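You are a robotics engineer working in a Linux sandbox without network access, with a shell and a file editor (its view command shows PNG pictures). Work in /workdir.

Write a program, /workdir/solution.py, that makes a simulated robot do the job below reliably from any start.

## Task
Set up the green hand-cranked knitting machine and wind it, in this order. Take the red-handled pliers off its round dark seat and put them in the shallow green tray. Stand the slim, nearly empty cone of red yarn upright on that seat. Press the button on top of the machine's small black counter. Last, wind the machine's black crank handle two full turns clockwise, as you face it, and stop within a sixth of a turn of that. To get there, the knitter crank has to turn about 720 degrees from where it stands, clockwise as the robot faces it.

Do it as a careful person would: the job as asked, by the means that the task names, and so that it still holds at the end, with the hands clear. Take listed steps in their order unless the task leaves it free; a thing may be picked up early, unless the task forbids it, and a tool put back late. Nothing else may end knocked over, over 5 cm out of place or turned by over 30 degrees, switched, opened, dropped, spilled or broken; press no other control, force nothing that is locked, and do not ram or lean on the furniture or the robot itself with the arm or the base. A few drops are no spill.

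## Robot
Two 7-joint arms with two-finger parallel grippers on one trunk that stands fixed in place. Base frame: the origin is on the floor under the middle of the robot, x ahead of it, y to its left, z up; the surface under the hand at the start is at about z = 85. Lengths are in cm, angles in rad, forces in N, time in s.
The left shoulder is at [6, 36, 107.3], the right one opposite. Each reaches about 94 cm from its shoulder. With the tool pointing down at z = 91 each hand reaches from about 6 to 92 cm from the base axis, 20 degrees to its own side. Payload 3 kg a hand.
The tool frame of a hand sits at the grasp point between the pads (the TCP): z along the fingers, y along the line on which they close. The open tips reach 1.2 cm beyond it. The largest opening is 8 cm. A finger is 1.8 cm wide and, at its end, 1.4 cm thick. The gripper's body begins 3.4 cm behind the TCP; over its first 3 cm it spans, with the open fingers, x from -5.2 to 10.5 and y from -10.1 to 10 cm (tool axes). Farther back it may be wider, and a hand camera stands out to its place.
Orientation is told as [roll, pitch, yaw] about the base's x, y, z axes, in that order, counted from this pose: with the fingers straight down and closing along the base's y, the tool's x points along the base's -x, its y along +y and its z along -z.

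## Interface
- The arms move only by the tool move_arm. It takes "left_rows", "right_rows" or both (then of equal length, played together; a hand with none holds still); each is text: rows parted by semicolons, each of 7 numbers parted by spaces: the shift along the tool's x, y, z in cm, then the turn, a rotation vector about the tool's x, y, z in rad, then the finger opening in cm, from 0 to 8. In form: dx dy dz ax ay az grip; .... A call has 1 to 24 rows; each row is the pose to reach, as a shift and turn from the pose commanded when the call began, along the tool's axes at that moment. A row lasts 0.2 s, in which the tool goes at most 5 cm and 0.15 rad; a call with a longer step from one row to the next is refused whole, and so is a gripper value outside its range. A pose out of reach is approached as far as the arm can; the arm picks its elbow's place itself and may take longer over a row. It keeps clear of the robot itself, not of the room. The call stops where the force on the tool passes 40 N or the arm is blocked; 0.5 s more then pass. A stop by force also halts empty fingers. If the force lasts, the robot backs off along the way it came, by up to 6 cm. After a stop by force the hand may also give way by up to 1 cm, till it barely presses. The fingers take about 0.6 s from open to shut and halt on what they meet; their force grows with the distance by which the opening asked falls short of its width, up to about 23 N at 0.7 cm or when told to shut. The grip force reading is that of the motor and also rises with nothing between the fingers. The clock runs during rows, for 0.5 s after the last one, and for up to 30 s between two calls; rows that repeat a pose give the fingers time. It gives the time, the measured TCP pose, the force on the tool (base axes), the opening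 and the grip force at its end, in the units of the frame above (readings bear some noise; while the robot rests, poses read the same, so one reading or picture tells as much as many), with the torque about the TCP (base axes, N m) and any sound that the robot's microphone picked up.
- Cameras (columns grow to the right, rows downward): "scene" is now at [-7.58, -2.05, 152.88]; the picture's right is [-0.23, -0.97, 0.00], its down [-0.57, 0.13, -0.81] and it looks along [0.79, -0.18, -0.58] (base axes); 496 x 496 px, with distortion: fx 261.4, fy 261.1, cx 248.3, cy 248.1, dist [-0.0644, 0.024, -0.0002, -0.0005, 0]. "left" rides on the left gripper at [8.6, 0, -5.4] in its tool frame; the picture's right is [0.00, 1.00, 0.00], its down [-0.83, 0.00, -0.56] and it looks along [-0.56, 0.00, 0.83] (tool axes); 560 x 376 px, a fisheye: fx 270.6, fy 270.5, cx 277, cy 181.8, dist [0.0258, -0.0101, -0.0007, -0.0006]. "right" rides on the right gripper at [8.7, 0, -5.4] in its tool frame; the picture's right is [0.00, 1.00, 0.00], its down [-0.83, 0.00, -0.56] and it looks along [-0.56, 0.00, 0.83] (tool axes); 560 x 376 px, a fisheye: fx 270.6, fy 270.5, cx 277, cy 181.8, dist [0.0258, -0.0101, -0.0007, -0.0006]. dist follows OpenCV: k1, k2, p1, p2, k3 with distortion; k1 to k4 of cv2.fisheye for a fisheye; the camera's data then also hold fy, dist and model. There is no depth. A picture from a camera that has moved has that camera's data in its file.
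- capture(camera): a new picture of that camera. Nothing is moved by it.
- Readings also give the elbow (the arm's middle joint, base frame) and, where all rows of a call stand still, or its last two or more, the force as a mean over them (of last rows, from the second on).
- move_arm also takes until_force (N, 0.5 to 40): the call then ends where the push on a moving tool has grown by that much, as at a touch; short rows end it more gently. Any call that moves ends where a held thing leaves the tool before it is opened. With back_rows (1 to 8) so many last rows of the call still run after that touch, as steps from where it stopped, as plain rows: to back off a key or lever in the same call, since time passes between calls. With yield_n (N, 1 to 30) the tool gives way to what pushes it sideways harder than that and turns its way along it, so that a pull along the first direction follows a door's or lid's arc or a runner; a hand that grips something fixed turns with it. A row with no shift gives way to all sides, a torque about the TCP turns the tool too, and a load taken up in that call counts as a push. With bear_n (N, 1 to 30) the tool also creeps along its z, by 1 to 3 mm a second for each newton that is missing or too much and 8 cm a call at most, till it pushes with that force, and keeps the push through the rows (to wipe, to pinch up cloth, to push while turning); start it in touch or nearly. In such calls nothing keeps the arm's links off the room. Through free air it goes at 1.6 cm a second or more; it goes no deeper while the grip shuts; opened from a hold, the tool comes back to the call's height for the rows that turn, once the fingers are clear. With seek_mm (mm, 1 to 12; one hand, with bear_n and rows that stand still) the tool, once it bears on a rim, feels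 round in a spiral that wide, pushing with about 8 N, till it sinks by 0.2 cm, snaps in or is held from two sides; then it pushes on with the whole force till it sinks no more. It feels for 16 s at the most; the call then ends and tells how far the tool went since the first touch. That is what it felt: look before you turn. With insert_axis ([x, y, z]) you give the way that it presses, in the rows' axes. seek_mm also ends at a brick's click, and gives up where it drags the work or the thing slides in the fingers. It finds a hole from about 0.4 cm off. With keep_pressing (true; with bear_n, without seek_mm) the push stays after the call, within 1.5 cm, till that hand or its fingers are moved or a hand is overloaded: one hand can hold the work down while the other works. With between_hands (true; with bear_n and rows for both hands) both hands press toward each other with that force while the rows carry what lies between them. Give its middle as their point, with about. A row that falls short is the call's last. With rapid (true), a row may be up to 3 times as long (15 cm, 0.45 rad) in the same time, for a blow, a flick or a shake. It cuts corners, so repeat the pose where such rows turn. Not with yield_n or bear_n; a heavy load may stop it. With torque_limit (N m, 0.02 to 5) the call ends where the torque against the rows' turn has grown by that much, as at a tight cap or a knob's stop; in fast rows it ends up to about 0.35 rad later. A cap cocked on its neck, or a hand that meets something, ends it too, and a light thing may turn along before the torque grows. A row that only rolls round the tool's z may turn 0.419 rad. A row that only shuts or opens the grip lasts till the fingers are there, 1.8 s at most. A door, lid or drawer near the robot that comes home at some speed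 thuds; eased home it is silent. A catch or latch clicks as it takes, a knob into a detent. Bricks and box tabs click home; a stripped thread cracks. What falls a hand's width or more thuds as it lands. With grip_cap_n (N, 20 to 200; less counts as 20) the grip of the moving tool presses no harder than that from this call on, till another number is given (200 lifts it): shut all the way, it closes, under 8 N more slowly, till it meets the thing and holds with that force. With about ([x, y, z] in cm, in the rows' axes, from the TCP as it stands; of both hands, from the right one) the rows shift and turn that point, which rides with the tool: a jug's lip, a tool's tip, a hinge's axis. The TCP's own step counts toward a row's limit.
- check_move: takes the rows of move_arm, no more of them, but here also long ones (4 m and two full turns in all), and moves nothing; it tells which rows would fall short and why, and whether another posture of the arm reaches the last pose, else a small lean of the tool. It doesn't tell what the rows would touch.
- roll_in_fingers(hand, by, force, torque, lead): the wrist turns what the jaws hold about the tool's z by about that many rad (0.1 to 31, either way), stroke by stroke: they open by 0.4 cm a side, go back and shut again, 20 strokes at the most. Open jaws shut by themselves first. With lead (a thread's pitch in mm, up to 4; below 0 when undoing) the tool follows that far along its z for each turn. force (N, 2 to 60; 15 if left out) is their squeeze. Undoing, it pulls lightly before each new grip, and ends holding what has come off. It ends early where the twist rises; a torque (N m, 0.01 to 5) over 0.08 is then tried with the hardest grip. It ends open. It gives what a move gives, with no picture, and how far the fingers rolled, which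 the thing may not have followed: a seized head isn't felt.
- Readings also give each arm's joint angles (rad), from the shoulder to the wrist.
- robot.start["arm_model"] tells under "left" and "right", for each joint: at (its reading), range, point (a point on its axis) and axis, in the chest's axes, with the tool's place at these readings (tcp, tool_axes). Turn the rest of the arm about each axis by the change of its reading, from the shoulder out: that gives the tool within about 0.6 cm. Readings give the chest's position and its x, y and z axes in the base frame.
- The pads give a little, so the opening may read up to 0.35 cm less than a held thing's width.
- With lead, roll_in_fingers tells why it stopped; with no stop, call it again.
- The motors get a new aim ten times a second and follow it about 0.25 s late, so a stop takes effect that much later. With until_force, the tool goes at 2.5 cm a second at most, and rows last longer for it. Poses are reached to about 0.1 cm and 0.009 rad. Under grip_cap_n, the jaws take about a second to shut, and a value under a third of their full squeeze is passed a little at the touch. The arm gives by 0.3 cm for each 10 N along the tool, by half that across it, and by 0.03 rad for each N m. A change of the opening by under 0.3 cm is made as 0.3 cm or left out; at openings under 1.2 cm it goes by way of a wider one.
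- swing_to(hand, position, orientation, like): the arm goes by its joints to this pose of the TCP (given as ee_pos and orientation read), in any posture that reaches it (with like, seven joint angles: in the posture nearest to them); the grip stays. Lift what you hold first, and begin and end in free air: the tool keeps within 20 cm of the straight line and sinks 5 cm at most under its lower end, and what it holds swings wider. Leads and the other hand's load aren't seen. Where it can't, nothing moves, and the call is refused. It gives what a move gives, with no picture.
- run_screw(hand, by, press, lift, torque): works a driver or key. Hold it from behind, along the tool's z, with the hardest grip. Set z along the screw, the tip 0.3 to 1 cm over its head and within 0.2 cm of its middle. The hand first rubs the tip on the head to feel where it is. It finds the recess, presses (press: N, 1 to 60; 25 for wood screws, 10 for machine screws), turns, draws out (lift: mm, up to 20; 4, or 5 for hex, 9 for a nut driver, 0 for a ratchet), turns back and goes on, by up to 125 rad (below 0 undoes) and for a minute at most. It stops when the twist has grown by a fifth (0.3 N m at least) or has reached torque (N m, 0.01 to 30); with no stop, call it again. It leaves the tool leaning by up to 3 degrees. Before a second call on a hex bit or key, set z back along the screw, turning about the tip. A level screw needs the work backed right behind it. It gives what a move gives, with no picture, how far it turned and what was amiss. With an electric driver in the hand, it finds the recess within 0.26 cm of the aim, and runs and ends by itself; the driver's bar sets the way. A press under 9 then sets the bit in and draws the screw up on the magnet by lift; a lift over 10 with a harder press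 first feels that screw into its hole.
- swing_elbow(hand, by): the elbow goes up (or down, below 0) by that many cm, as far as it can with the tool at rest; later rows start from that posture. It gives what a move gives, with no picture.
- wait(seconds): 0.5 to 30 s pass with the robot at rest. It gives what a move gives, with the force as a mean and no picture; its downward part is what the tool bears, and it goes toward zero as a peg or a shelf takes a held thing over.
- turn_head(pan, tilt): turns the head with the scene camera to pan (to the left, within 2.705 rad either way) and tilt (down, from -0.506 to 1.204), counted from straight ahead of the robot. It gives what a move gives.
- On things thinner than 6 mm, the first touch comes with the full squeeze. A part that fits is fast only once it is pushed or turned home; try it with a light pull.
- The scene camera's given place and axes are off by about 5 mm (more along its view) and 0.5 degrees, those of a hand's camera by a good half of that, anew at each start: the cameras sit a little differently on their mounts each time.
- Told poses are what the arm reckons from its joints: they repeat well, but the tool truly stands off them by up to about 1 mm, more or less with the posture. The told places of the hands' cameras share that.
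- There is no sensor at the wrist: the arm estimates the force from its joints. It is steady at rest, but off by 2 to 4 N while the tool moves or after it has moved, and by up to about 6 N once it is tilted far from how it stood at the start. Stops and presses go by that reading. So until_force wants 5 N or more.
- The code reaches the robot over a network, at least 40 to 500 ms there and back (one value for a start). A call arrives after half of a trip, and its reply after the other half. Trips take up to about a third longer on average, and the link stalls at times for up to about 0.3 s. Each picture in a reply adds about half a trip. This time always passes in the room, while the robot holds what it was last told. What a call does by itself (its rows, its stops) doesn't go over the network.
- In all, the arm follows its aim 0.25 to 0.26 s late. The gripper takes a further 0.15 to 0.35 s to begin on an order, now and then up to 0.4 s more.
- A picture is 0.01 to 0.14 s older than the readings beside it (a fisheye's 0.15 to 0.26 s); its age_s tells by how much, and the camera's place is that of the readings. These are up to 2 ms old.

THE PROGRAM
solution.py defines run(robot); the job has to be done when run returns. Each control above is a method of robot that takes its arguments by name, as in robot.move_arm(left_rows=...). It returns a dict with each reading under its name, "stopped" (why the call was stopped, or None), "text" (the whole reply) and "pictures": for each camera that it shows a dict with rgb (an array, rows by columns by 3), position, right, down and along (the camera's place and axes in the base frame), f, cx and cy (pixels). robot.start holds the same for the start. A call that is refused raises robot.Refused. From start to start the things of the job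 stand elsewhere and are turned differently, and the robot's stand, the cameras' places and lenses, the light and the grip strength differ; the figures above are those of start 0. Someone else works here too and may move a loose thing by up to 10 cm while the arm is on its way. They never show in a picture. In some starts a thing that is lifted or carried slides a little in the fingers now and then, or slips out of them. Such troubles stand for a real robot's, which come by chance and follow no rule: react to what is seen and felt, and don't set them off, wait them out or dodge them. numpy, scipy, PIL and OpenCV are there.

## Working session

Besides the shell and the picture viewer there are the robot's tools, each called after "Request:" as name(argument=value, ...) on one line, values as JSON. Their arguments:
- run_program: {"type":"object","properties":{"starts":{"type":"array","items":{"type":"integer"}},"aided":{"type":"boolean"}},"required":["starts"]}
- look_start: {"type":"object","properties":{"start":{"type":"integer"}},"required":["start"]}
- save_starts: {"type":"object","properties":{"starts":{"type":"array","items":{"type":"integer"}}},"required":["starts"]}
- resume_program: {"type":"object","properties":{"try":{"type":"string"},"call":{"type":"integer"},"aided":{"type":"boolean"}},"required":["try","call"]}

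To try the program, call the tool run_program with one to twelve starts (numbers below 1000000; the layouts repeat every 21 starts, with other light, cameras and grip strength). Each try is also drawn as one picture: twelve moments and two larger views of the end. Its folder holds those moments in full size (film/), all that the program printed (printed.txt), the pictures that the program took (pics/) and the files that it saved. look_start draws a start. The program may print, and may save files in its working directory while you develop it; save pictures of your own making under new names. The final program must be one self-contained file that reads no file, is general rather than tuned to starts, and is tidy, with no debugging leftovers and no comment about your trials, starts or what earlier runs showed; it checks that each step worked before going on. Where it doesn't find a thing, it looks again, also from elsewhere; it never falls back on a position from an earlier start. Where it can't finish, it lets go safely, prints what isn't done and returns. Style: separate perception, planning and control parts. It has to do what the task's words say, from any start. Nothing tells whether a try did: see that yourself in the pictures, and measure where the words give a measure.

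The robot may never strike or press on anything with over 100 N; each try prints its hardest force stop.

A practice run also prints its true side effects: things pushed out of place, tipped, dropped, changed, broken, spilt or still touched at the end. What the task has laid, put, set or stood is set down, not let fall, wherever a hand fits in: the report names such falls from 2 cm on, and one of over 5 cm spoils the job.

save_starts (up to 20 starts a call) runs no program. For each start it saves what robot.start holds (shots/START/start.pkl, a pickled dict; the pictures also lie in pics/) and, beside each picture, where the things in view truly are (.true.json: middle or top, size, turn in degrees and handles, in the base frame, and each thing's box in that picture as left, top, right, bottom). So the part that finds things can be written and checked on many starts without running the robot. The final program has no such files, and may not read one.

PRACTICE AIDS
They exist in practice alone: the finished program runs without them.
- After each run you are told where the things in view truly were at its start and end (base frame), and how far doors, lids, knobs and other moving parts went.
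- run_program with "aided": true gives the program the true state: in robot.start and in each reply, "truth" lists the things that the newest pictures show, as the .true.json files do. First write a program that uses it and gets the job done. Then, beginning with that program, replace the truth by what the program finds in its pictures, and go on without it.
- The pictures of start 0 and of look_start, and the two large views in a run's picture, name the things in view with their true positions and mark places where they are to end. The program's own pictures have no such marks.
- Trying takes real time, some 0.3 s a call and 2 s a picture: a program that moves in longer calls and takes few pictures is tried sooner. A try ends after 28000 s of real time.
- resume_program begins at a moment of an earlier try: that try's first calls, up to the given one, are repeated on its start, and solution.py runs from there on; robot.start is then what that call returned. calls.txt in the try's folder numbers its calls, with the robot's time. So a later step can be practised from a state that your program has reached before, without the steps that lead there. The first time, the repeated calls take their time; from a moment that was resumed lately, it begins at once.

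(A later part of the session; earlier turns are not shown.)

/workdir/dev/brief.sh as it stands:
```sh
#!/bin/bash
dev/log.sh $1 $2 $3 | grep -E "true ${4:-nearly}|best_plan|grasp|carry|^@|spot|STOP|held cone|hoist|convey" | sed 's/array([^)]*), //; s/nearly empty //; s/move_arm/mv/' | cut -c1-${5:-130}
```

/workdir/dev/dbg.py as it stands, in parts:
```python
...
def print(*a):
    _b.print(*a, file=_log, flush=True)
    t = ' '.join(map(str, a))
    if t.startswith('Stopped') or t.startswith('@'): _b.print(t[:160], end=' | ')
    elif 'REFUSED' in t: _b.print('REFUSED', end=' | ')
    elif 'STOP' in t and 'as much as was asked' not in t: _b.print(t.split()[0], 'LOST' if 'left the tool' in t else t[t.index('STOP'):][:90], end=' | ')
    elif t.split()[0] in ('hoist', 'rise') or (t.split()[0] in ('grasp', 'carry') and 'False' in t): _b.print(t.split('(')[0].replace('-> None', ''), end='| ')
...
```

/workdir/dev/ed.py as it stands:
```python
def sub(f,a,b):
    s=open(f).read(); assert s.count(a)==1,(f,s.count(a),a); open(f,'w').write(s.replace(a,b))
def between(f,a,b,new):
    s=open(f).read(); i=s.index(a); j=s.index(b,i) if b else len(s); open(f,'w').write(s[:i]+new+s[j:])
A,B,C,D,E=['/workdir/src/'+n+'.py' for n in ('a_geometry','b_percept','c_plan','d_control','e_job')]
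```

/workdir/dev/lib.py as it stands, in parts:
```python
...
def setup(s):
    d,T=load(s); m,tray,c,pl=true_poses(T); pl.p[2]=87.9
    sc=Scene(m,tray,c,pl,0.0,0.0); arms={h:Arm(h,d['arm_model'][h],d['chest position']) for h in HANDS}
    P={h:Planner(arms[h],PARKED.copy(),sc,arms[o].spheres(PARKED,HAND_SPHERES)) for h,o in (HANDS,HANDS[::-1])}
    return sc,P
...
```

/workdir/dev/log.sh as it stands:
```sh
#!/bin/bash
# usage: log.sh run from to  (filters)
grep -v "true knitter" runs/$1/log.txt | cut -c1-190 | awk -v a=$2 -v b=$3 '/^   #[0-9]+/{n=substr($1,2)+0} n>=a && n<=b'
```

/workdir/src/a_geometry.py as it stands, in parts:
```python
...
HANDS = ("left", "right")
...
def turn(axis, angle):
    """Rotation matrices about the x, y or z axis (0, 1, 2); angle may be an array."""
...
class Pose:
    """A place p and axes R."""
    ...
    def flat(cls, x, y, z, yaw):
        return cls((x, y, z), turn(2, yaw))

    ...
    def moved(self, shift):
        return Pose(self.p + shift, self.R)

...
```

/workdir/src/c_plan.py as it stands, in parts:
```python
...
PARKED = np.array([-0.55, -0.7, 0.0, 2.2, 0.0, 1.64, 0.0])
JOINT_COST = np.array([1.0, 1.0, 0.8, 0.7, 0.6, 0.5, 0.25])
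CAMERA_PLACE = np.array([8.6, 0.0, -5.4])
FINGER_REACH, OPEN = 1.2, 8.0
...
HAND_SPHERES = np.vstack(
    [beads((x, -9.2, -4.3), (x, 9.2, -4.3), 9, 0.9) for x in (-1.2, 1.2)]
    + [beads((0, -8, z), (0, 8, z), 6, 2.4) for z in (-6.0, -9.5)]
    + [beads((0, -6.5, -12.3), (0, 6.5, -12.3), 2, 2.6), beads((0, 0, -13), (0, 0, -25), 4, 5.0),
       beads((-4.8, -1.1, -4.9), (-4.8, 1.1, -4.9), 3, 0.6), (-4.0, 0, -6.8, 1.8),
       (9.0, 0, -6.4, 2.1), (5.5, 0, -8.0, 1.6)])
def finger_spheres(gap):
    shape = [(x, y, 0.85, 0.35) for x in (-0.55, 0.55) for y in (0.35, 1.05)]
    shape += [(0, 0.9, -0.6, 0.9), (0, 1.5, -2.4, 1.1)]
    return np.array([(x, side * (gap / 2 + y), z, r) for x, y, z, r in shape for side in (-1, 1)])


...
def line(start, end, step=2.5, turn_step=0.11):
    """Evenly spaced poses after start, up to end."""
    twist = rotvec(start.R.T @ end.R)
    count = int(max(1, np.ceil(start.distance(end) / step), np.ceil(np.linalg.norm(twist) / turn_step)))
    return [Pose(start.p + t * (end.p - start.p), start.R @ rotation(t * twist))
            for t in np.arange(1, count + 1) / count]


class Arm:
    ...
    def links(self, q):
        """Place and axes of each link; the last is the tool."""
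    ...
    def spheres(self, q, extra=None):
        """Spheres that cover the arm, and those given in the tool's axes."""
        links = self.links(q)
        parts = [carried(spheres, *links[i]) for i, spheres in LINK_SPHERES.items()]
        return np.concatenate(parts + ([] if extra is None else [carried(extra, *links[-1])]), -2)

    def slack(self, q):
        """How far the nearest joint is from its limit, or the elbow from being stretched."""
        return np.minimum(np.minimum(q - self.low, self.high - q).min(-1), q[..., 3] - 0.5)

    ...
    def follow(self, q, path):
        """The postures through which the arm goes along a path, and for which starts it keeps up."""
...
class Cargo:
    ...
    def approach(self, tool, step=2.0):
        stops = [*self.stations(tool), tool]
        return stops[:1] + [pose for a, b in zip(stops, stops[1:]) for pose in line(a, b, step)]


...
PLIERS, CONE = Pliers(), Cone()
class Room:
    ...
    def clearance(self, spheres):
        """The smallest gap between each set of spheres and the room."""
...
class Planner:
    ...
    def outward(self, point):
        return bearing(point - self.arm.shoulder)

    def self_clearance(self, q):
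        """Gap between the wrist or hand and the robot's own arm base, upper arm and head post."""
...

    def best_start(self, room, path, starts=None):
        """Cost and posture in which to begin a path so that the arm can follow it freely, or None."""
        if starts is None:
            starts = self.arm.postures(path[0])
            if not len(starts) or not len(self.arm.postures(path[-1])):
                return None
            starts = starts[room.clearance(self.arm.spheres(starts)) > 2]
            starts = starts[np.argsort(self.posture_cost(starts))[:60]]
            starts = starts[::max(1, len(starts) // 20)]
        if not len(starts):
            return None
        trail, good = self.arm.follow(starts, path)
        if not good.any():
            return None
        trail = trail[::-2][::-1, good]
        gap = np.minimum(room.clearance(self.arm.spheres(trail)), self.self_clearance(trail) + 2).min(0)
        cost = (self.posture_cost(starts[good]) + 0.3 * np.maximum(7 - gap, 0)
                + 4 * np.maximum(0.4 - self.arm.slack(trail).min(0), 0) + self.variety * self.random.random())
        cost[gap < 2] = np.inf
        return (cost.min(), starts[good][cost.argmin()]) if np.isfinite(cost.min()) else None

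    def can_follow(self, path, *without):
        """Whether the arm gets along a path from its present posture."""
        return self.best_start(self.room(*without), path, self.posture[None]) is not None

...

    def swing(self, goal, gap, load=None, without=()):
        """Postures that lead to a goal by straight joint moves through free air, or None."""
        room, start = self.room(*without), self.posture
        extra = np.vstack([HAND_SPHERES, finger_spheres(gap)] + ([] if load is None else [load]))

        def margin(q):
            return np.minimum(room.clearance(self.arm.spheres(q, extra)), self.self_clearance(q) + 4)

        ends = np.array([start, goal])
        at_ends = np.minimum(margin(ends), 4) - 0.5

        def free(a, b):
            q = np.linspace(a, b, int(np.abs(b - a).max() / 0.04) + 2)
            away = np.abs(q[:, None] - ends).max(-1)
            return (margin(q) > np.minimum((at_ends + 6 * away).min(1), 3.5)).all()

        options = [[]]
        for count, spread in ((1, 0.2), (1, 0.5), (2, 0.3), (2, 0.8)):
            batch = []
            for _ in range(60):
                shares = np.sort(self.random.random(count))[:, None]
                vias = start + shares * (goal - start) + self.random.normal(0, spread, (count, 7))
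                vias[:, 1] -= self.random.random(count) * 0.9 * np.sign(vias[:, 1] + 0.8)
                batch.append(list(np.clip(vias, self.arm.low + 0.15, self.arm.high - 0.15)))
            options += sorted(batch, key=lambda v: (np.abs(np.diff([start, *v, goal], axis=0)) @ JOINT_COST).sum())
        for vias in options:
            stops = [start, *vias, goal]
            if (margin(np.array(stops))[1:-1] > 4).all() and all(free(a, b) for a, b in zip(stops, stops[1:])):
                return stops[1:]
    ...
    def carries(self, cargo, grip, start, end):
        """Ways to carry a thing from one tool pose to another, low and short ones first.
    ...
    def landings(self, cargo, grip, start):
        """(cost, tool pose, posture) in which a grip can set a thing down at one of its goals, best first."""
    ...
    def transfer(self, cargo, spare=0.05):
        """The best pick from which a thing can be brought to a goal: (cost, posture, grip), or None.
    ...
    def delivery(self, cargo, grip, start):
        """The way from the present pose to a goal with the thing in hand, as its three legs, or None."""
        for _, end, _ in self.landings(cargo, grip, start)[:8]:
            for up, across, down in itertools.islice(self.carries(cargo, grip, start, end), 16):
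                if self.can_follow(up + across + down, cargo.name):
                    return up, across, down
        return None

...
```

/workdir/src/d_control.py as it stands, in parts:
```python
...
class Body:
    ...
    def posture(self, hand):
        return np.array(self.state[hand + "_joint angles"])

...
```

Request:
run_program(starts=[68,70,71,73,75,78,82,83], aided=true)

```text
start 68: the program ran to its end; ended at 234 s after 134 calls; force stops 0; side effects: none; picture: runs/020_start68/film.png
truly, at the start (base frame, cm): pliers middle [81.7, -5.3, 87.9], turned -127.0 degrees; passed sample tray top [43.6, 32.7, 85.4], turned 122.0 degrees; nearly empty cone middle [60.4, -5.2, 93.7], turned 12.0 degrees; knitter supply seat top [81.0, -5.0, 87.1], turned -90.0 degrees; knitter zero button middle [69.0, -18.5, 91.6], slid to -0.0 (shut 0.0, open 0.4); knitter crank middle [62.8, -32.0, 99.0], turned to 0.0 degrees (shut 0.0, open 360.0); knitter cam ring middle [82.0, -32.2, 110.3], turned to 0.0 degrees (shut 0.0, open 360.0); hand winder platter middle [68.0, 45.5, 98.7], turned to 0.0 degrees (shut 0.0, open 360.0); passed sample tray middle [43.6, 32.7, 86.7], turned 122.0 degrees; hand winder crank middle [56.7, 45.5, 90.2], turned to 0.0 degrees (shut 0.0, open 360.0)
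truly, at the end (base frame, cm): pliers middle [42.8, 31.5, 86.2], turned -84.0 degrees; passed sample tray top [43.6, 32.7, 85.4], turned 122.0 degrees; nearly empty cone middle [81.0, -4.9, 95.8], turned 42.0 degrees; knitter supply seat top [81.0, -5.0, 87.1], turned -90.0 degrees; knitter zero button middle [69.0, -18.5, 91.6], slid to -0.0 (shut 0.0, open 0.4); knitter crank middle [62.8, -32.0, 99.0], turned to 720.2 degrees (shut 0.0, open 360.0); hand winder crank middle [56.7, 45.5, 90.2], turned to 0.0 degrees (shut 0.0, open 360.0)
truly, parts that move: knitter zero button slides from 0 (shut) to 4 (open) mm: -0 at the start, -0 to 4 on the way, -0 at the end; knitter crank turns from 0 (shut) to 360 (open) degrees: 0 at the start, 0 to 720.2 on the way, 720.2 at the end; knitter cam ring turns from 0 (shut) to 360 (open) degrees: 0 at the start, 0 to 0 on the way, 0 at the end; hand winder platter turns from 0 (shut) to 360 (open) degrees: 0 at the start, 0 to 0 on the way, 0 at the end; hand winder crank turns from 0 (shut) to 360 (open) degrees: 0 at the start, 0 to 0 on the way, 0 at the end; guides drawer slides from 0 (shut) to 360 (open) mm: 0 at the start, 0 to 0 on the way, 0 at the end
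rise right 6  | rise right 10  | hoist right pliers   -> True |

start 70: the program ran to its end; ended at 249 s after 124 calls; force stops 0; side effects: none; picture: runs/020_start70/film.png
truly, at the start (base frame, cm): pliers middle [80.8, -20.7, 87.9], turned -93.0 degrees; passed sample tray top [45.4, 1.8, 85.4], turned 103.0 degrees; nearly empty cone middle [56.2, -32.5, 93.7], turned -92.0 degrees; knitter supply seat top [81.0, -20.0, 87.1], turned -90.0 degrees; knitter zero button middle [69.0, -33.5, 91.6], slid to -0.0 (shut 0.0, open 0.4); knitter crank middle [62.8, -47.0, 99.0], turned to 0.0 degrees (shut 0.0, open 360.0); wax ring middle [39.0, -33.7, 85.8], turned 90.0 degrees; knitter cam ring middle [82.0, -47.1, 110.3], turned to 0.0 degrees (shut 0.0, open 360.0); passed sample tray middle [45.4, 1.8, 86.7], turned 103.0 degrees
truly, at the end (base frame, cm): pliers middle [44.1, 1.2, 86.2], turned -104.0 degrees; passed sample tray top [45.4, 1.8, 85.4], turned 103.0 degrees; nearly empty cone middle [80.8, -20.0, 95.8], turned -47.0 degrees; knitter supply seat top [81.0, -20.0, 87.1], turned -90.0 degrees; knitter zero button middle [69.0, -33.5, 91.6], slid to -0.0 (shut 0.0, open 0.4); knitter crank middle [62.8, -47.0, 99.0], turned to 719.4 degrees (shut 0.0, open 360.0)
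truly, parts that move: knitter zero button slides from 0 (shut) to 4 (open) mm: -0 at the start, -0 to 4 on the way, -0 at the end; knitter crank turns from 0 (shut) to 360 (open) degrees: 0 at the start, 0 to 719.4 on the way, 719.4 at the end; knitter cam ring turns from 0 (shut) to 360 (open) degrees: 0 at the start, 0 to 0 on the way, 0 at the end; hand winder platter turns from 0 (shut) to 360 (open) degrees: 0 at the start, 0 to 0 on the way, 0 at the end; hand winder crank turns from 0 (shut) to 360 (open) degrees: 0 at the start, 0 to 0 on the way, 0 at the end; guides drawer slides from 0 (shut) to 360 (open) mm: 0 at the start, 0 to 0 on the way, 0 at the end

start 71: the program ran to its end; ended at 224 s after 124 calls; force stops 0; side effects: none; picture: runs/020_start71/film.png
truly, at the start (base frame, cm): pliers middle [78.7, -20.3, 87.9], turned -79.0 degrees; passed sample tray top [43.7, 0.2, 85.4], turned -52.0 degrees; nearly empty cone middle [50.3, -23.1, 93.7], turned -64.0 degrees; knitter supply seat top [81.0, -20.0, 87.1], turned -90.0 degrees; knitter zero button middle [69.0, -33.5, 91.6], slid to -0.0 (shut 0.0, open 0.4); knitter crank middle [62.8, -47.0, 99.0], turned to 0.0 degrees (shut 0.0, open 360.0); hand winder platter middle [68.0, 30.5, 98.7], turned to 0.0 degrees (shut 0.0, open 360.0); wax ring middle [39.0, -32.8, 85.8], turned 90.0 degrees; passed sample tray middle [43.7, 0.2, 86.7], turned -52.0 degrees; hand winder crank middle [56.7, 30.5, 90.2], turned to 0.0 degrees (shut 0.0, open 360.0)
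truly, at the end (base frame, cm): pliers middle [44.2, -0.2, 86.2], turned -26.0 degrees; passed sample tray top [43.7, 0.2, 85.4], turned -52.0 degrees; nearly empty cone middle [80.3, -19.6, 95.8], turned -34.0 degrees; knitter supply seat top [81.0, -20.0, 87.1], turned -90.0 degrees; knitter zero button middle [69.0, -33.5, 91.6], slid to -0.0 (shut 0.0, open 0.4); knitter crank middle [62.8, -46.8, 99.0], turned to 722.5 degrees (shut 0.0, open 360.0); yarn cone middle [44.0, 72.0, 93.7], turned -99.0 degrees
truly, parts that move: knitter zero button slides from 0 (shut) to 4 (open) mm: -0 at the start, -0 to 4 on the way, -0 at the end; knitter crank turns from 0 (shut) to 360 (open) degrees: 0 at the start, 0 to 722.5 on the way, 722.5 at the end; hand winder platter turns from 0 (shut) to 360 (open) degrees: 0 at the start, 0 to 0 on the way, 0 at the end; hand winder crank turns from 0 (shut) to 360 (open) degrees: 0 at the start, 0 to 0 on the way, 0 at the end; guides drawer slides from 0 (shut) to 360 (open) mm: 0 at the start, 0 to 0 on the way, 0 at the end; knitter cam ring turns from 0 (shut) to 360 (open) degrees: 0 at the start, 0 to 0 on the way, 0 at the end

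start 73: the program ran to its end; ended at 211 s after 118 calls; force stops 0; side effects: none; picture: runs/020_start73/film.png
truly, at the start (base frame, cm): pliers middle [81.8, 5.1, 87.9], turned 90.0 degrees; passed sample tray top [40.5, 21.8, 85.4], turned -104.0 degrees; nearly empty cone middle [49.0, -10.8, 93.7], turned -28.0 degrees; knitter supply seat top [81.0, 5.0, 87.1], turned -90.0 degrees; knitter zero button middle [69.0, -8.5, 91.6], slid to -0.0 (shut 0.0, open 0.4); knitter crank middle [62.8, -22.0, 99.0], turned to 0.0 degrees (shut 0.0, open 360.0); knitter cam ring middle [82.0, -22.2, 110.3], turned to 0.0 degrees (shut 0.0, open 360.0); passed sample tray middle [40.5, 21.8, 86.7], turned -104.0 degrees
truly, at the end (base frame, cm): pliers middle [41.4, 21.1, 86.2], turned 76.0 degrees; passed sample tray top [40.5, 21.8, 85.4], turned -104.0 degrees; nearly empty cone middle [80.9, 4.5, 95.8], turned 17.0 degrees; knitter supply seat top [81.0, 5.0, 87.1], turned -90.0 degrees; knitter zero button middle [69.0, -8.5, 91.6], slid to -0.0 (shut 0.0, open 0.4); knitter crank middle [62.8, -22.1, 99.0], turned to 719.3 degrees (shut 0.0, open 360.0); hand winder crank middle [56.7, 55.5, 90.2], turned to 0.0 degrees (shut 0.0, open 360.0); hand winder platter middle [68.0, 55.5, 98.7], turned to 0.0 degrees (shut 0.0, open 360.0)
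truly, parts that move: knitter zero button slides from 0 (shut) to 4 (open) mm: -0 at the start, -0 to 4 on the way, -0 at the end; knitter crank turns from 0 (shut) to 360 (open) degrees: 0 at the start, 0 to 719.3 on the way, 719.3 at the end; knitter cam ring turns from 0 (shut) to 360 (open) degrees: 0 at the start, 0 to 0 on the way, 0 at the end; hand winder crank turns from 0 (shut) to 360 (open) degrees: 0 at the start, 0 to 0 on the way, 0 at the end; hand winder platter turns from 0 (shut) to 360 (open) degrees: 0 at the start, 0 to 0 on the way, 0 at the end; guides drawer slides from 0 (shut) to 360 (open) mm: 0 at the start, 0 to 0 on the way, 0 at the end

start 75: the program ran to its end; ended at 236 s after 137 calls; force stops 0; side effects: none; picture: runs/020_start75/film.png
truly, at the start (base frame, cm): pliers middle [80.7, -0.1, 87.9], turned 165.0 degrees; passed sample tray top [41.0, 35.4, 85.4], turned 41.0 degrees; nearly empty cone middle [57.3, -8.8, 93.7], turned 146.0 degrees; knitter supply seat top [81.0, 0.0, 87.1], turned -90.0 degrees; knitter zero button middle [69.0, -13.5, 91.6], slid to -0.0 (shut 0.0, open 0.4); knitter crank middle [62.8, -27.0, 99.0], turned to 0.0 degrees (shut 0.0, open 360.0); knitter cam ring middle [82.0, -27.1, 110.3], turned to 0.0 degrees (shut 0.0, open 360.0)
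truly, at the end (base frame, cm): pliers middle [41.7, 34.2, 86.2], turned 14.0 degrees; passed sample tray top [41.0, 35.4, 85.4], turned 41.0 degrees; nearly empty cone middle [81.0, 0.0, 95.8], turned 177.0 degrees; knitter supply seat top [81.0, 0.0, 87.1], turned -90.0 degrees; knitter zero button middle [69.0, -13.5, 91.6], slid to -0.0 (shut 0.0, open 0.4); knitter crank middle [62.8, -27.0, 99.0], turned to 719.1 degrees (shut 0.0, open 360.0); hand winder crank middle [56.7, 50.5, 90.2], turned to 0.0 degrees (shut 0.0, open 360.0); hand winder platter middle [68.0, 50.5, 98.7], turned to 0.0 degrees (shut 0.0, open 360.0); passed sample tray middle [41.0, 35.4, 86.7], turned 41.0 degrees
truly, parts that move: knitter zero button slides from 0 (shut) to 4 (open) mm: -0 at the start, -0 to 4 on the way, -0 at the end; knitter crank turns from 0 (shut) to 360 (open) degrees: 0 at the start, 0 to 719.1 on the way, 719.1 at the end; knitter cam ring turns from 0 (shut) to 360 (open) degrees: 0 at the start, 0 to 0 on the way, 0 at the end; hand winder crank turns from 0 (shut) to 360 (open) degrees: 0 at the start, 0 to 0 on the way, 0 at the end; hand winder platter turns from 0 (shut) to 360 (open) degrees: 0 at the start, 0 to 0 on the way, 0 at the end; guides drawer slides from 0 (shut) to 360 (open) mm: 0 at the start, 0 to 0 on the way, 0 at the end
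#28 LOST | carry left pliers  -> False |

start 78: the program ran to its end; ended at 203 s after 125 calls; force stops 0; side effects: none; picture: runs/020_start78/film.png
truly, at the start (base frame, cm): pliers middle [81.8, 5.1, 87.9], turned 90.0 degrees; passed sample tray top [54.6, 27.9, 85.4], turned -33.0 degrees; nearly empty cone middle [48.0, -22.4, 93.7], turned 117.0 degrees; knitter supply seat top [81.0, 5.0, 87.1], turned -90.0 degrees; knitter zero button middle [69.0, -8.5, 91.6], slid to -0.0 (shut 0.0, open 0.4); knitter crank middle [62.8, -22.0, 99.0], turned to 0.0 degrees (shut 0.0, open 360.0); knitter cam ring middle [82.0, -22.2, 110.3], turned to 0.0 degrees (shut 0.0, open 360.0); passed sample tray middle [54.6, 27.9, 86.7], turned -33.0 degrees; wax ring middle [39.0, -15.0, 85.8], turned 90.0 degrees; hand winder platter middle [68.0, 55.5, 98.7], turned to 0.0 degrees (shut 0.0, open 360.0)
truly, at the end (base frame, cm): pliers middle [54.0, 26.9, 86.2], turned -33.0 degrees; passed sample tray top [54.6, 27.9, 85.4], turned -32.0 degrees; nearly empty cone middle [80.8, 5.3, 95.8], turned 133.0 degrees; knitter supply seat top [81.0, 5.0, 87.1], turned -90.0 degrees; knitter zero button middle [69.0, -8.5, 91.6], slid to -0.0 (shut 0.0, open 0.4); knitter crank middle [62.8, -21.8, 99.0], turned to 722.1 degrees (shut 0.0, open 360.0); hand winder crank middle [56.7, 55.5, 90.2], turned to 0.0 degrees (shut 0.0, open 360.0); hand winder platter middle [68.0, 55.5, 98.7], turned to 0.0 degrees (shut 0.0, open 360.0)
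truly, parts that move: knitter zero button slides from 0 (shut) to 4 (open) mm: -0 at the start, -0 to 4 on the way, -0 at the end; knitter crank turns from 0 (shut) to 360 (open) degrees: 0 at the start, 0 to 722.1 on the way, 722.1 at the end; knitter cam ring turns from 0 (shut) to 360 (open) degrees: 0 at the start, 0 to 0 on the way, 0 at the end; hand winder platter turns from 0 (shut) to 360 (open) degrees: 0 at the start, 0 to 0 on the way, 0 at the end; hand winder crank turns from 0 (shut) to 360 (open) degrees: 0 at the start, 0 to 0 on the way, 0 at the end; guides drawer slides from 0 (shut) to 360 (open) mm: 0 at the start, 0 to 0 on the way, 0 at the end

start 82: the program ran to its end; ended at 244 s after 134 calls; force stops 0; side effects: none; picture: runs/020_start82/film.png
truly, at the start (base frame, cm): pliers middle [78.0, -14.9, 87.9], turned -171.0 degrees; passed sample tray top [35.1, 15.7, 85.4], turned -105.0 degrees; nearly empty cone middle [42.0, -44.2, 93.7], turned -175.0 degrees; knitter supply seat top [76.0, -15.0, 87.1], turned -90.0 degrees; knitter zero button middle [64.0, -28.5, 91.6], slid to -0.0 (shut 0.0, open 0.4); knitter crank middle [57.8, -42.0, 99.0], turned to 0.0 degrees (shut 0.0, open 360.0); knitter cam ring middle [77.0, -42.1, 110.3], turned to 0.0 degrees (shut 0.0, open 360.0); wax ring middle [39.0, -32.0, 85.8], turned 90.0 degrees
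truly, at the end (base frame, cm): pliers middle [33.2, 15.6, 86.2], turned -131.0 degrees; passed sample tray top [35.1, 15.8, 85.4], turned -105.0 degrees; nearly empty cone middle [75.3, -14.6, 95.8], turned -115.0 degrees; knitter supply seat top [76.0, -15.0, 87.1], turned -90.0 degrees; knitter zero button middle [64.0, -28.5, 91.6], slid to -0.0 (shut 0.0, open 0.4); knitter crank middle [57.8, -41.8, 99.0], turned to 722.1 degrees (shut 0.0, open 360.0); yarn cone middle [39.0, 77.0, 93.7], turned -99.0 degrees; hand winder platter middle [63.0, 35.5, 98.7], turned to 0.0 degrees (shut 0.0, open 360.0); hand winder crank middle [51.7, 35.5, 90.2], turned to 0.0 degrees (shut 0.0, open 360.0)
truly, parts that move: knitter zero button slides from 0 (shut) to 4 (open) mm: -0 at the start, -0 to 4 on the way, -0 at the end; knitter crank turns from 0 (shut) to 360 (open) degrees: 0 at the start, 0 to 722.1 on the way, 722.1 at the end; knitter cam ring turns from 0 (shut) to 360 (open) degrees: 0 at the start, 0 to 0 on the way, 0 at the end; hand winder platter turns from 0 (shut) to 360 (open) degrees: 0 at the start, 0 to 0 on the way, 0 at the end; hand winder crank turns from 0 (shut) to 360 (open) degrees: 0 at the start, 0 to 0 on the way, 0 at the end; guides drawer slides from 0 (shut) to 360 (open) mm: 0 at the start, 0 to 0 on the way, 0 at the end

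start 83: the program ran to its end; ended at 246 s after 138 calls; force stops 0; side effects: none; picture: runs/020_start83/film.png
truly, at the start (base frame, cm): pliers middle [85.1, 1.8, 87.9], turned -99.0 degrees; passed sample tray top [59.7, 15.2, 85.4], turned -4.0 degrees; nearly empty cone middle [66.4, -13.9, 93.7], turned -36.0 degrees; knitter supply seat top [86.0, 0.0, 87.1], turned -90.0 degrees; knitter zero button middle [74.0, -13.5, 91.6], slid to -0.0 (shut 0.0, open 0.4); knitter crank middle [67.8, -27.0, 99.0], turned to 0.0 degrees (shut 0.0, open 360.0); knitter cam ring middle [87.0, -27.2, 110.3], turned to 0.0 degrees (shut 0.0, open 360.0); wax ring middle [44.0, -13.5, 85.8], turned 90.0 degrees; passed sample tray middle [59.7, 15.2, 86.7], turned -4.0 degrees
truly, at the end (base frame, cm): pliers middle [59.5, 13.5, 86.2], turned -30.0 degrees; passed sample tray top [59.7, 15.2, 85.4], turned -4.0 degrees; nearly empty cone middle [86.2, 0.0, 95.8], turned -36.0 degrees; knitter supply seat top [86.0, 0.0, 87.1], turned -90.0 degrees; knitter zero button middle [74.0, -13.5, 91.6], slid to -0.0 (shut 0.0, open 0.4); knitter crank middle [67.8, -26.8, 99.0], turned to 722.0 degrees (shut 0.0, open 360.0)
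truly, parts that move: knitter zero button slides from 0 (shut) to 4 (open) mm: -0 at the start, -0 to 4 on the way, -0 at the end; knitter crank turns from 0 (shut) to 360 (open) degrees: 0 at the start, 0 to 722 on the way, 722 at the end; knitter cam ring turns from 0 (shut) to 360 (open) degrees: 0 at the start, 0 to 0 on the way, 0 at the end; guides drawer slides from 0 (shut) to 360 (open) mm: 0 at the start, 0 to 0 on the way, 0 at the end; hand winder platter turns from 0 (shut) to 360 (open) degrees: 0 at the start, 0 to 0 on the way, 0 at the end; hand winder crank turns from 0 (shut) to 360 (open) degrees: 0 at the start, 0 to 0 on the way, 0 at the end
```

```bash
cd /workdir; dev/log.sh 020_start68 14 62 | cut -c1-170; echo; dev/brief.sh 020_start75 20 50 pliers 150
```

```text
   #14 swing_to l n=1 t=22.9 p=[62.98, 14.16, 104.96] o=[-0.307, 0.377, 0.74] F=[2.2, 2.2, -2.8] gap=8.01/0.1 q=[-0.12  0.19  0.39  1.94  0.48  1.    0.8 ] d=0.04
   #15 swing_to l n=1 t=24.9 p=[75.67, -0.12, 104.37] o=[-0.002, 0.922, 2.016] F=[3.2, 0.5, -2.8] gap=8.01/0.1 q=[0.1  0.57 0.43 1.61 0.95 0.44 1.63] d=0.02
   #16 capture left
refine_machine  -> (True, '[80.65 -4.62 85.  ] rpy [0. 0. 1.]') (0.1s)
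spot pliers True [81.98 -5.48 87.9 ] rpy [   0.    0. -127.] spread 0.00
best_plan  0 -> ('right', array([ 0.89,  1.22, -1.31,  0.94,  1.31,  1.45, -0.95]), ['grip [0.35 0.   0.7 ] op 8.0 w 4.9']) (1.5s)
   #17 swing_to l n=1 t=29.4 p=[65.73, 30.46, 120.68] o=[-0.464, 0.168, 0.977] F=[2.2, 1.2, -2.0] gap=8.01/0.1 q=[-0.22 -0.07  0.21  1.9   0.47  1.04  0.82] d=0.01
   #18 swing_to l n=1 t=32.0 p=[33.81, 52.91, 127.02] o=[0.0, 0.002, 0.55] F=[1.9, -2.4, -1.0] gap=8.01/0.1 q=[-0.53 -0.7  -0.01  2.2  -0.01  1.64  0.01] d=0.02
   #19 move_arm r n=3 t=35.2 p=[33.71, -52.99, 133.0] o=[0.0, 0.0, -0.551] F=[-0.4, 2.4, -2.1] gap=8.01/0.1
rise right 6 -> None (0.0s)
   #20 swing_to r n=1 t=38.6 p=[2.03, -104.46, 123.95] o=[-0.173, -0.38, -0.771] F=[-0.7, 4.5, -2.8] gap=8.01/0.1 q=[-0.94  0.25 -0.84  1.52  0.44  1.11 -1.06] d=0.03
   #21 swing_to r n=1 t=40.4 p=[41.55, -80.16, 138.21] o=[0.303, -0.623, -0.391] F=[0.2, 3.1, 0.1] gap=8.01/0.1 q=[-0.3  -0.14 -0.72  1.56  0.53  1.39 -0.75] d=0.01
   #22 swing_to r n=1 t=42.4 p=[44.27, -43.22, 150.95] o=[0.738, -0.674, 0.106] F=[0.7, 5.4, 0.7] gap=8.01/0.1 q=[ 0.36 -0.53 -0.6   1.61  0.61  1.65 -0.44] d=0.01
   #23 swing_to r n=1 t=44.3 p=[21.05, -29.63, 157.61] o=[0.937, -0.653, 0.827] F=[2.9, 2.5, 0.0] gap=8.01/0.1 q=[ 1.01 -0.92 -0.5   1.64  0.71  1.93 -0.13] d=0.01
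   #24 swing_to r n=1 t=46.2 p=[48.48, -15.07, 149.83] o=[0.922, -0.537, 0.595] F=[0.5, 3.4, -0.9] gap=8.01/0.2 q=[ 0.94 -0.2  -0.75  1.41  0.92  1.78 -0.41] d=0.03
   #25 swing_to r n=1 t=48.2 p=[70.08, -8.21, 128.91] o=[0.511, -0.464, 0.611] F=[1.5, 2.8, -0.8] gap=8.01/0.0 q=[ 0.89  0.48 -0.96  1.18  1.07  1.59 -0.67] d=0.08
   #26 swing_to r n=1 t=50.2 p=[81.0, -6.74, 100.44] o=[0.004, -0.213, 0.932] F=[0.0, 3.0, -0.1] gap=8.01/0.1 q=[ 0.88  1.18 -1.22  0.95  1.23  1.41 -0.94] d=0.09
   #27 move_arm r n=1 t=51.0 p=[81.02, -6.75, 100.46] o=[-0.002, -0.206, 0.934] F=[0.0, 3.0, -0.4] gap=8.01/0.0
   #28 capture right
spot pliers True [82.57 -5.47 87.9 ] rpy [   0.    0. -127.] spread 0.01
   #29 move_arm r n=5 t=52.8 p=[82.15, -6.14, 92.57] o=[-0.002, -0.206, 0.934] F=[0.0, 3.2, 0.3] gap=8.01/0.0
   #30 capture right
spot pliers True [82.57 -5.42 87.9 ] rpy [   0.    0. -127.] spread 0.04
   #31 move_arm r n=12 t=56.0 p=[82.41, -5.65, 88.6] o=[0.004, -0.213, 0.925] F=[0.7, 4.3, -0.2] gap=8.01/0.0
   #32 move_arm r n=11 t=59.0 p=[82.41, -5.67, 88.6] o=[0.003, -0.213, 0.923] F=[1.1, 4.3, -0.3] gap=4.95/23.5
   #33 move_arm r n=2 t=60.0 p=[82.41, -5.67, 88.6] o=[0.003, -0.213, 0.923] F=[0.9, 4.4, -0.2] gap=4.93/35.5
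grasp right pliers  -> True (0.2s)
   #34 move_arm r n=4 t=63.0 p=[82.32, -5.68, 98.59] o=[0.003, -0.211, 0.923] F=[0.1, 2.5, -3.3] gap=4.93/35.1
rise right 10 -> None (0.0s)
   #35 swing_to r n=1 t=64.8 p=[70.3, 10.43, 96.68] o=[0.056, -0.199, 1.12] F=[-0.3, 4.3, -2.9] gap=4.93/35.6 q=[ 0.95  0.93 -0.61  1.09  0.69  1.16 -0.8 ] d=0.06
   #36 swing_to r n=1 t=66.3 p=[43.43, 30.53, 98.81] o=[-0.002, -0.21, 1.654] F=[-0.9, 2.4, -2.9] gap=4.93/35.6 q=[ 1.2   0.68 -0.23  1.35  0.32  0.97 -0.78] d=0.04
hoist right pliers   -> True (0.1s)
   #37 move_arm r n=5 t=68.0 p=[43.6, 30.41, 91.57] o=[-0.002, -0.21, 1.654] F=[0.5, 2.1, -2.3] gap=4.93/35.2
   #38 move_arm r n=6 t=69.8 p=[43.47, 31.75, 91.73] o=[-0.002, -0.21, 1.654] F=[-1.8, 2.3, -2.6] gap=4.93/35.3
   #39 capture right
      true pliers [42.7, 31.5, 91.0] -85.0 1
tray_unmoved  -> True (0.0s)
   #40 move_arm r n=5 t=72.2 p=[43.53, 31.67, 87.71] o=[0.003, -0.209, 1.662] F=[0.1, 3.4, -1.2] gap=4.93/35.9
   #41 move_arm r n=12 t=74.1 p=[43.55, 31.67, 86.94] o=[0.003, -0.208, 1.662] F=[0.6, 3.6, -0.6] gap=4.93/35.4 STOP stopped in row 7 (right hand): the force on the tool 
   #42 move_arm r n=8 t=75.3 p=[43.56, 31.62, 86.95] o=[0.004, -0.208, 1.66] F=[-0.2, 3.7, -0.8] gap=4.93/35.2 STOP stopped in row 3 (right hand): the force on the tool c
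land_pliers right  -> True (0.1s)
carry right pliers  -> True (1.7s)
   #43 move_arm r n=2 t=76.5 p=[43.56, 31.64, 86.98] o=[0.004, -0.208, 1.66] F=[-0.1, 3.8, 0.5] gap=6.31/0.1
   #44 move_arm r n=6 t=78.3 p=[43.67, 30.4, 98.78] o=[0.004, -0.208, 1.66] F=[-0.1, 3.2, -2.1] gap=6.31/0.0
   #45 move_arm r n=2 t=79.5 p=[43.65, 30.4, 98.78] o=[0.003, -0.207, 1.653] F=[0.5, 2.8, -1.8] gap=8.01/0.0
let_go right pliers  -> None (0.0s)
   #46 capture right
      true pliers [42.8, 31.5, 86.2] -84.0 1
spot pliers False [43.54 31.87 86.2 ] rpy [  0.   0. -84.] spread 0.00
   #47 swing_to r n=1 t=82.5 p=[61.57, -21.23, 120.03] o=[0.1, -0.117, 0.562] F=[0.2, 1.6, -1.2] gap=8.01/0.1 q=[ 0.36 -0.01 -0.14  1.77  0.14  1.31 -0.38] d=0.06
   #48 swing_to r n=1 t=84.6 p=[33.69, -53.03, 127.05] o=[0.004, 0.0, -0.548] F=[-0.2, 3.2, -1.8] gap=8.01/0.2 q=[-0.53 -0.7  -0.01  2.2  -0.01  1.64  0.01] d=0.02
   #49 swing_to l n=1 t=87.0 p=[43.07, 32.98, 105.57] o=[0.002, 0.519, -0.082] F=[1.6, -1.4, -0.3] gap=8.01/0.1 q=[-0.24 -0.19  0.3   2.27  0.04  1.57 -0.04] d=0.02
   #50 capture left
spot tray True [43.94 32.83 85.  ] rpy [  0.   0. 122.] 
search tray -> None (0.4s)
   #51 swing_to l n=1 t=89.1 p=[42.79, 31.94, 106.69] o=[0.002, 0.52, -0.105] F=[0.7, 0.8, 0.7] gap=8.01/0.0 q=[-0.22 -0.21  0.32  2.26  0.04  1.6  -0.05] d=0.02
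   #52 capture left
spot pliers True [43.94 31.72 86.2 ] rpy [  0.   0. -84.] spread 0.00
search pliers -> None (0.8s)
best_plan  0 -> ('left', array([-0.27,  0.63,  0.59,  1.61,  1.1 ,  1.47,  1.03]), ['grip [ 0.   0.  12.4] op 8.0 w 5.7']) (1.0s)
   #53 swing_to l n=1 t=92.3 p=[53.05, 15.23, 105.01] o=[-0.323, 0.768, 0.319] F=[0.7, 0.5, 0.3] gap=8.01/0.1 q=[-0.22  0.21  0.42  1.93  0.57  1.54  0.49] d=0.03
   #54 swing_to l n=1 t=93.8 p=[64.54, 4.11, 108.39] o=[0.011, 1.45, 1.183] F=[2.3, 1.4, -5.0] gap=8.01/0.0 q=[-0.27  0.63  0.58  1.6   1.1   1.48  1.03] d=0.01
   #55 move_arm l n=1 t=94.7 p=[64.42, 4.17, 108.56] o=[-0.007, 1.45, 1.178] F=[3.0, 1.1, -3.6] gap=8.01/0.0
   #56 capture left
spot cone True mid [60.4  -4.72 93.7 ] tilt 0 to 0 
   #57 move_arm l n=5 t=96.4 p=[62.95, 1.27, 99.65] o=[-0.021, 1.454, 1.154] F=[3.8, 0.3, -3.7] gap=8.01/0.1
   #58 capture left
spot cone True mid [60.35 -4.76 93.78] tilt 2 to 63 
   #59 move_arm l n=18 t=100.9 p=[60.39, -4.62, 97.42] o=[0.061, 1.473, 1.241] F=[4.0, 2.6, -2.6] gap=8.01/0.0
   #60 move_arm l n=8 t=103.3 p=[60.41, -4.61, 97.43] o=[0.063, 1.473, 1.243] F=[3.4, 2.5, -2.5] gap=5.72/7.8
   #61 move_arm l n=2 t=104.7 p=[60.4, -4.61, 97.43] o=[0.07, 1.473, 1.249] F=[3.1, 2.7, -2.5] gap=5.65/34.0
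grasp left cone  -> True (0.2s)
   #62 move_arm l n=3 t=106.0 p=[60.37, -4.61, 101.52] o=[0.07, 1.471, 1.248] F=[2.7, 1.4, -4.8] gap=5.65/33.9

spot pliers True [80.13 -0.87 87.9 ] rpy [  0.   0. 165.] spread 0.00
spot pliers True [79.98 -0.85 87.9 ] rpy [  0.   0. 164.] spread 0.00
grasp left pliers  -> True (0.1s)
   #28 mv l n=24 t=44.4 p=[73.82, 6.64, 91.67] o=[0.007, 0.219, 3.12] F=[-0.8, 0.6, -0.6] gap=3.82/0.1 STOP stopped in row 5 (left hand): the held thi
carry left pliers  -> False (0.5s)
      true pliers [78.3, 4.1, 87.9] 162.0 1
spot pliers True [77.65  3.25 87.9 ] rpy [  0.   0. 162.] spread 0.00
best_plan  1 -> ('left', ['grip [0.27 0.   0.65] op 8.0 w 4.9']) (1.0s)
spot pliers True [77.7   3.29 87.9 ] rpy [  0.   0. 162.] spread 0.00
spot pliers True [77.75  3.29 87.9 ] rpy [  0.   0. 162.] spread 0.00
grasp left pliers  -> True (0.2s)
      true pliers [41.8, 34.2, 90.7] 13.0 6
   #46 mv l n=12 t=82.6 p=[42.4, 35.1, 87.17] o=[-0.004, 0.108, 0.238] F=[0.4, -1.0, -0.4] gap=4.75/30.8 STOP stopped in row 4 (left hand): the force 
   #47 mv l n=10 t=83.7 p=[42.38, 35.09, 87.18] o=[-0.004, 0.108, 0.238] F=[1.3, 0.1, -0.9] gap=4.75/30.4 STOP stopped in row 3 (left hand): the force
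carry left pliers  -> True (0.4s)
```

View /workdir/runs/020_start68/film.png

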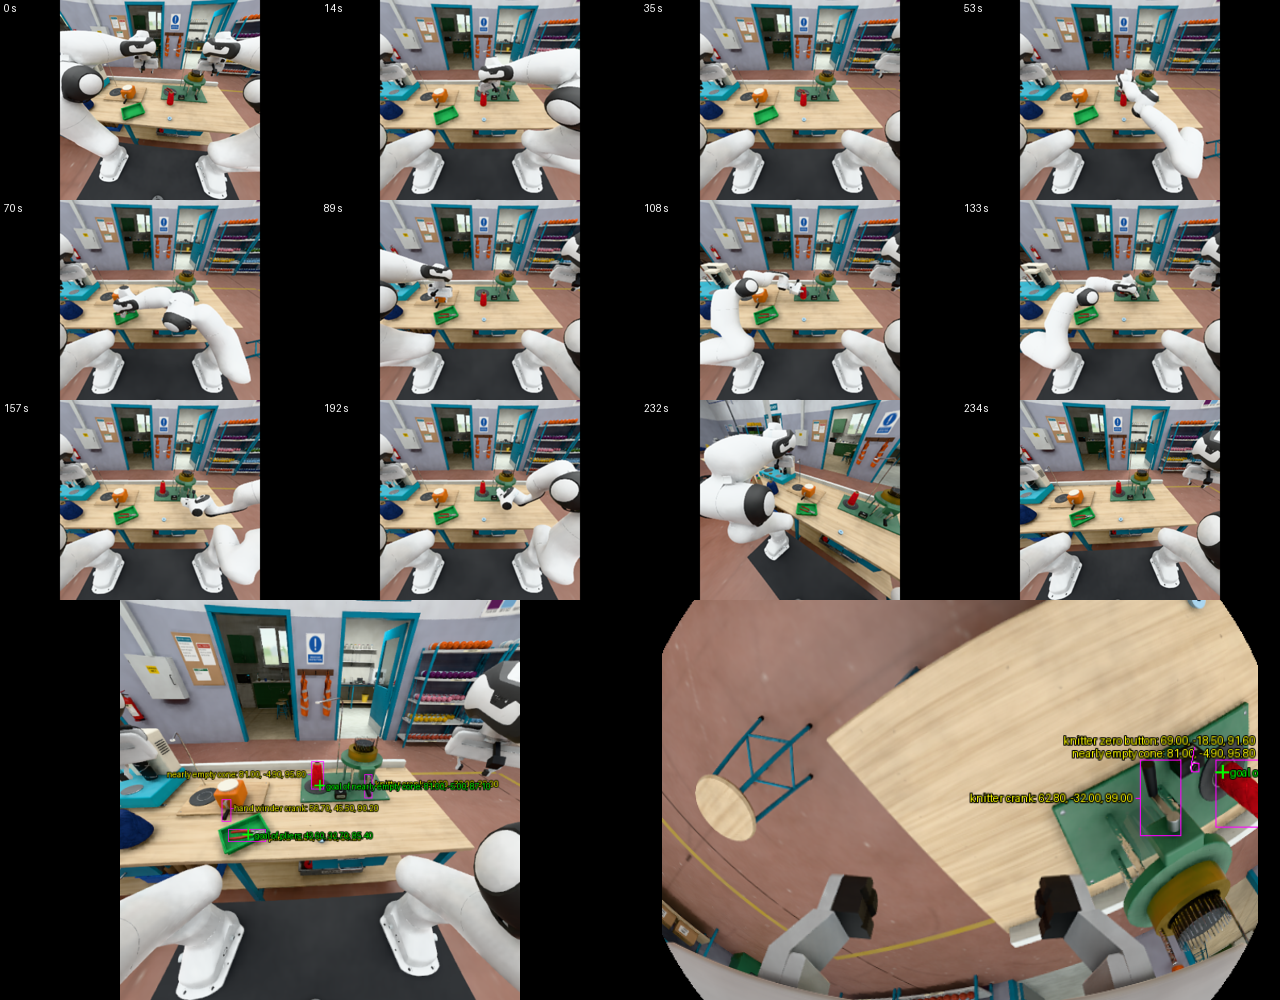

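```bash
cd /workdir; grep -E "spot (cone|tray)" runs/020_start68/log.txt | head -4; cat > /tmp/r68.py <<'P'
exec(open('/workdir/dev/lib.py').read())
sc,P=setup(5); p=P['right']
sc.machine=Pose.flat(80.65,-4.62,85,np.radians(0.7)); sc.pliers=Pose.flat(81.98,-5.48,87.9,np.radians(-127)); sc.cone=Pose((60.4,-4.9,85)); sc.tray=Pose.flat(43.9,32.8,85,np.radians(122))
for h in HANDS:
    r=P[h].transfer(PLIERS); print(h, r and (r[0],r[1],r[2].hold.p))
c,q,g=p.transfer(PLIERS)
tool=sc.pliers*g.reach
room=p.room('pliers')
for name,post in (('planned',p.arm.follow(q[None],PLIERS.approach(tool))[0][-1][0]),):
    p.posture=post; print(name,post, room.clearance(p.arm.spheres(post)), p.delivery(PLIERS,g,tool) is not None)
sc.pliers=Pose.flat(82.57,-5.42,87.9,np.radians(-127)); tool=sc.pliers*g.reach
q2=np.array([0.88,1.18,-1.22,0.95,1.23,1.41,-0.94]); post=p.arm.follow(q2[None],PLIERS.approach(tool))[0][-1][0]; p.posture=post
print('actual',post,room.clearance(p.arm.spheres(post)),p.arm.slack(post),p.delivery(PLIERS,g,tool) is not None)
for _,end,_ in p.landings(PLIERS,g,tool)[:3]:
    for up,ac,dn in itertools.islice(p.carries(PLIERS,g,tool,end),5):
        tr,good=p.arm.follow(post[None],up+ac+dn); print(len(up+ac+dn),len(tr),good,room.clearance(p.arm.spheres(tr)).min().round(1),room.clearance(p.arm.spheres(tr)).argmin(),p.self_clearance(tr).min().round(1),p.arm.slack(tr).min().round(2))
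P
python /tmp/r68.py; grep -h "swing_to" runs/0{09,11,20}*/log.txt | sed -E 's/.* p=\[([^]]*)\].*/\1/' | tr -d , | awk '{if($1<15||$2>80||$2<-80||$3>165) n++; t++} END{print n,t}'; grep -l hoist runs/0{09,11,20}*/log.txt
```

```text
spot cone True mid [60.4  -3.41 93.7 ] tilt 0 to 0 
spot tray True [44.03 34.56 85.  ] rpy [  0.   0. 122.] 
spot cone True mid [60.7  -5.02 93.7 ] tilt 0 to 0 
spot tray True [43.94 32.83 85.  ] rpy [  0.   0. 122.] 
left None
right (np.float64(6.7737144067221315), array([ 0.91,  1.28, -1.41,  0.94,  1.41,  1.49, -0.95]), array([0.35, 0.  , 0.7 ]))
planned [ 0.9   1.43 -1.33  0.94  1.48  1.34 -0.96] 2.4058175489634586 True
actual [ 0.83  1.35 -1.14  0.88  1.29  1.27 -0.93] 1.7051623203141908 0.37760999265761086 False
35 36 [ True] 1.6 3 -1.9 0.37
36 37 [ True] 1.6 3 -1.9 0.24
37 8 [False] 1.6 3 17.9 0.04
35 36 [ True] 1.6 3 -1.9 0.37
39 9 [False] 1.6 3 17.8 -0.01
37 9 [False] 1.6 3 17.5 0.06
36 37 [ True] 1.6 3 1.2 0.26
36 37 [ True] 1.6 3 1.1 0.27
36 37 [ True] 1.6 3 1.2 0.27
42 6 [False] 1.5 5 17.9 -0.26
35 36 [ True] 1.6 3 6.0 0.25
35 36 [ True] 1.6 3 5.9 0.13
35 15 [False] 1.6 3 15.4 -0.09
34 35 [ True] 1.6 3 6.1 0.32
34 35 [ True] 1.6 3 6.1 0.32
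10 816
runs/020_start68/log.txt
```

```bash
cd /workdir; python - <<'P'
exec(open('dev/ed.py').read())
sub(C,'''    def best_start(self, room, path, starts=None):''','''    def best_start(self, room, path, starts=None, least_gap=2.0):''')
sub(C,"self.self_clearance(trail) + 2).min(0)","self.self_clearance(trail) + least_gap).min(0)")
sub(C,"cost[gap < 2] = np.inf","cost[gap < least_gap] = np.inf")
sub(C,"self.best_start(self.room(*without), path, self.posture[None]) is not None","self.best_start(self.room(*without), path, self.posture[None], 1.0) is not None")
sub(C,'''            return np.minimum(room.clearance(self.arm.spheres(q, extra)), self.self_clearance(q) + 4)
''','''            hand = self.arm.links(q)[-1][0]
            in_bounds = np.minimum(hand - WORK_SPACE[0], WORK_SPACE[1] - hand).min(-1)
            gaps = room.clearance(self.arm.spheres(q, extra)), self.self_clearance(q) + 4, in_bounds
            return np.minimum.reduce(gaps)
''')
sub(C,'''        options = [[]]
        for count, spread in''','''        options = [[]]
        for inward, up in ((8, 8), (4, 18), (18, 18), (18, 30)):
            leaving, coming = (self.withdrawn(q, inward, up) for q in ends)
            options += [[coming], [leaving], [leaving, coming]]
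        for count, spread in''')
sub(C,'''    def swing(self, goal, gap, load=None, without=()):''','''    def withdrawn(self, q, inward, up):
        """A posture with its hand drawn toward the shoulder and lifted, if the arm can do that."""
        tool = self.arm.tool(q)
        way = up * Z - inward * turn(2, self.outward(tool.p)) @ X
        trail, good = self.arm.follow(q[None], line(tool, tool.moved(way), 4.0))
        return trail[-1, 0] if good[0] else q

    def swing(self, goal, gap, load=None, without=()):''')
sub(C,'''CAMERA_PLACE =''','''WORK_SPACE = np.array([(6.0, -92.0, 60.0), (130.0, 92.0, 175.0)])  # that the hands do not leave
CAMERA_PLACE =''')
P
cat >> /tmp/r68.py <<'P'
p.posture=PARKED.copy()
for goal in (q,np.array([ 0.89,  1.22, -1.31,  0.94,  1.31,  1.45, -0.95])):
  for a in range(3):
    p.random=np.random.default_rng(a); t0=time.time(); st=p.swing(goal,8); print(st and [p.arm.tool(x).p.round() for x in st],round(time.time()-t0,2))
p.posture=goal; st=p.swing(PARKED,8); print(st and [p.arm.tool(x).p.round() for x in st])
P
python /tmp/r68.py | grep -v '^[0-9]'
```

```text
left None
right (np.float64(6.7737144067221315), array([ 0.91,  1.28, -1.41,  0.94,  1.41,  1.49, -0.95]), array([0.35, 0.  , 0.7 ]))
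planned [ 0.9   1.43 -1.33  0.94  1.48  1.34 -0.96] 2.4058175489634586 True
actual [ 0.83  1.35 -1.14  0.88  1.29  1.27 -0.93] 1.7051623203141908 0.37760999265761086 True
[array([ 25.,  26., 138.]), array([ 81.,  -7., 100.])] 0.53
None 1.07
None 1.21
None 1.11
None 1.08
[array([ 45., -20., 144.]), array([ 81.,  -7., 101.])] 0.66
[array([ 48.,  20., 118.]), array([ 32., -28., 127.]), array([ 34., -53., 127.])]
```

```bash
cd /workdir; cat >> /tmp/r68.py <<'P'
print('----')
room=p.room(); extra=np.vstack([HAND_SPHERES,finger_spheres(8)])
def mg(q): return room.clearance(p.arm.spheres(q,extra))
for iu in ((8, 8), (4, 18), (18, 18), (18, 30)):
    w=p.withdrawn(goal,*iu); print(iu,w,p.arm.tool(w).p, mg(np.linspace(goal,w,8)).round(1), mg(np.linspace(w,PARKED,12)).round(1))
s=p.arm.spheres(goal,extra); print(s[room.clearance(s[:,None])<6], room.clearance(s[:,None])[room.clearance(s[:,None])<6], np.where(room.clearance(s[:,None])<6))
P
python /tmp/r68.py | sed -n '/----/,$p'
```

```text
----
(8, 8) [ 1.21  1.03 -1.47  1.37  1.21  1.49 -1.09] [ 73.67  -9.7  108.8 ] [3.9 4.1 4.2 4.1 3.7 3.6 3.7 3.9] [ 3.9 -7.4 -4.9 -1.5  1.5  5.3 10.5 16.  21.2 24.6 23.9 23. ]
(4, 18) [ 0.81  1.02 -1.39  0.73  1.23  1.73 -0.84] [ 77.4   -8.25 118.8 ] [3.9 4.1 2.4 1.5 1.4 1.4 1.7 2. ] [ 2.  -0.7  0.5  4.5  9.3 15.  20.1 24.6 25.  24.6 23.9 23. ]
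(18, 18) [ 1.53  0.88 -1.76  1.63  1.06  1.59 -1.14] [ 64.35 -13.32 118.8 ] [3.9 3.9 3.5 5.  5.8 5.3 5.3 5.8] [ 5.8 -0.5 -1.1  2.2  4.5  7.7 11.9 16.6 21.5 24.5 23.8 23. ]
(18, 30) [ 1.35  0.76 -1.76  1.25  1.    1.81 -1.01] [ 64.35 -13.32 130.8 ] [ 3.9  2.6  2.3  3.5  5.2  7.5  9.5 12.6] [12.6  5.2  4.4  7.7 11.9 16.1 19.4 22.9 24.9 24.4 23.7 23. ]
[[ 69.72 -17.49 118.62   5.  ]
 [ 87.28 -13.94 104.76   0.9 ]
 [ 86.79 -12.58 106.68   2.4 ]
 [ 86.34 -13.17 110.09   2.4 ]
 [ 84.78 -12.76 112.83   2.6 ]
 [ 75.09 -14.97 105.13   2.1 ]] [4.2  5.54 5.23 4.63 5.43 3.91] (array([ 9, 23, 32, 38, 44, 54]),)
```

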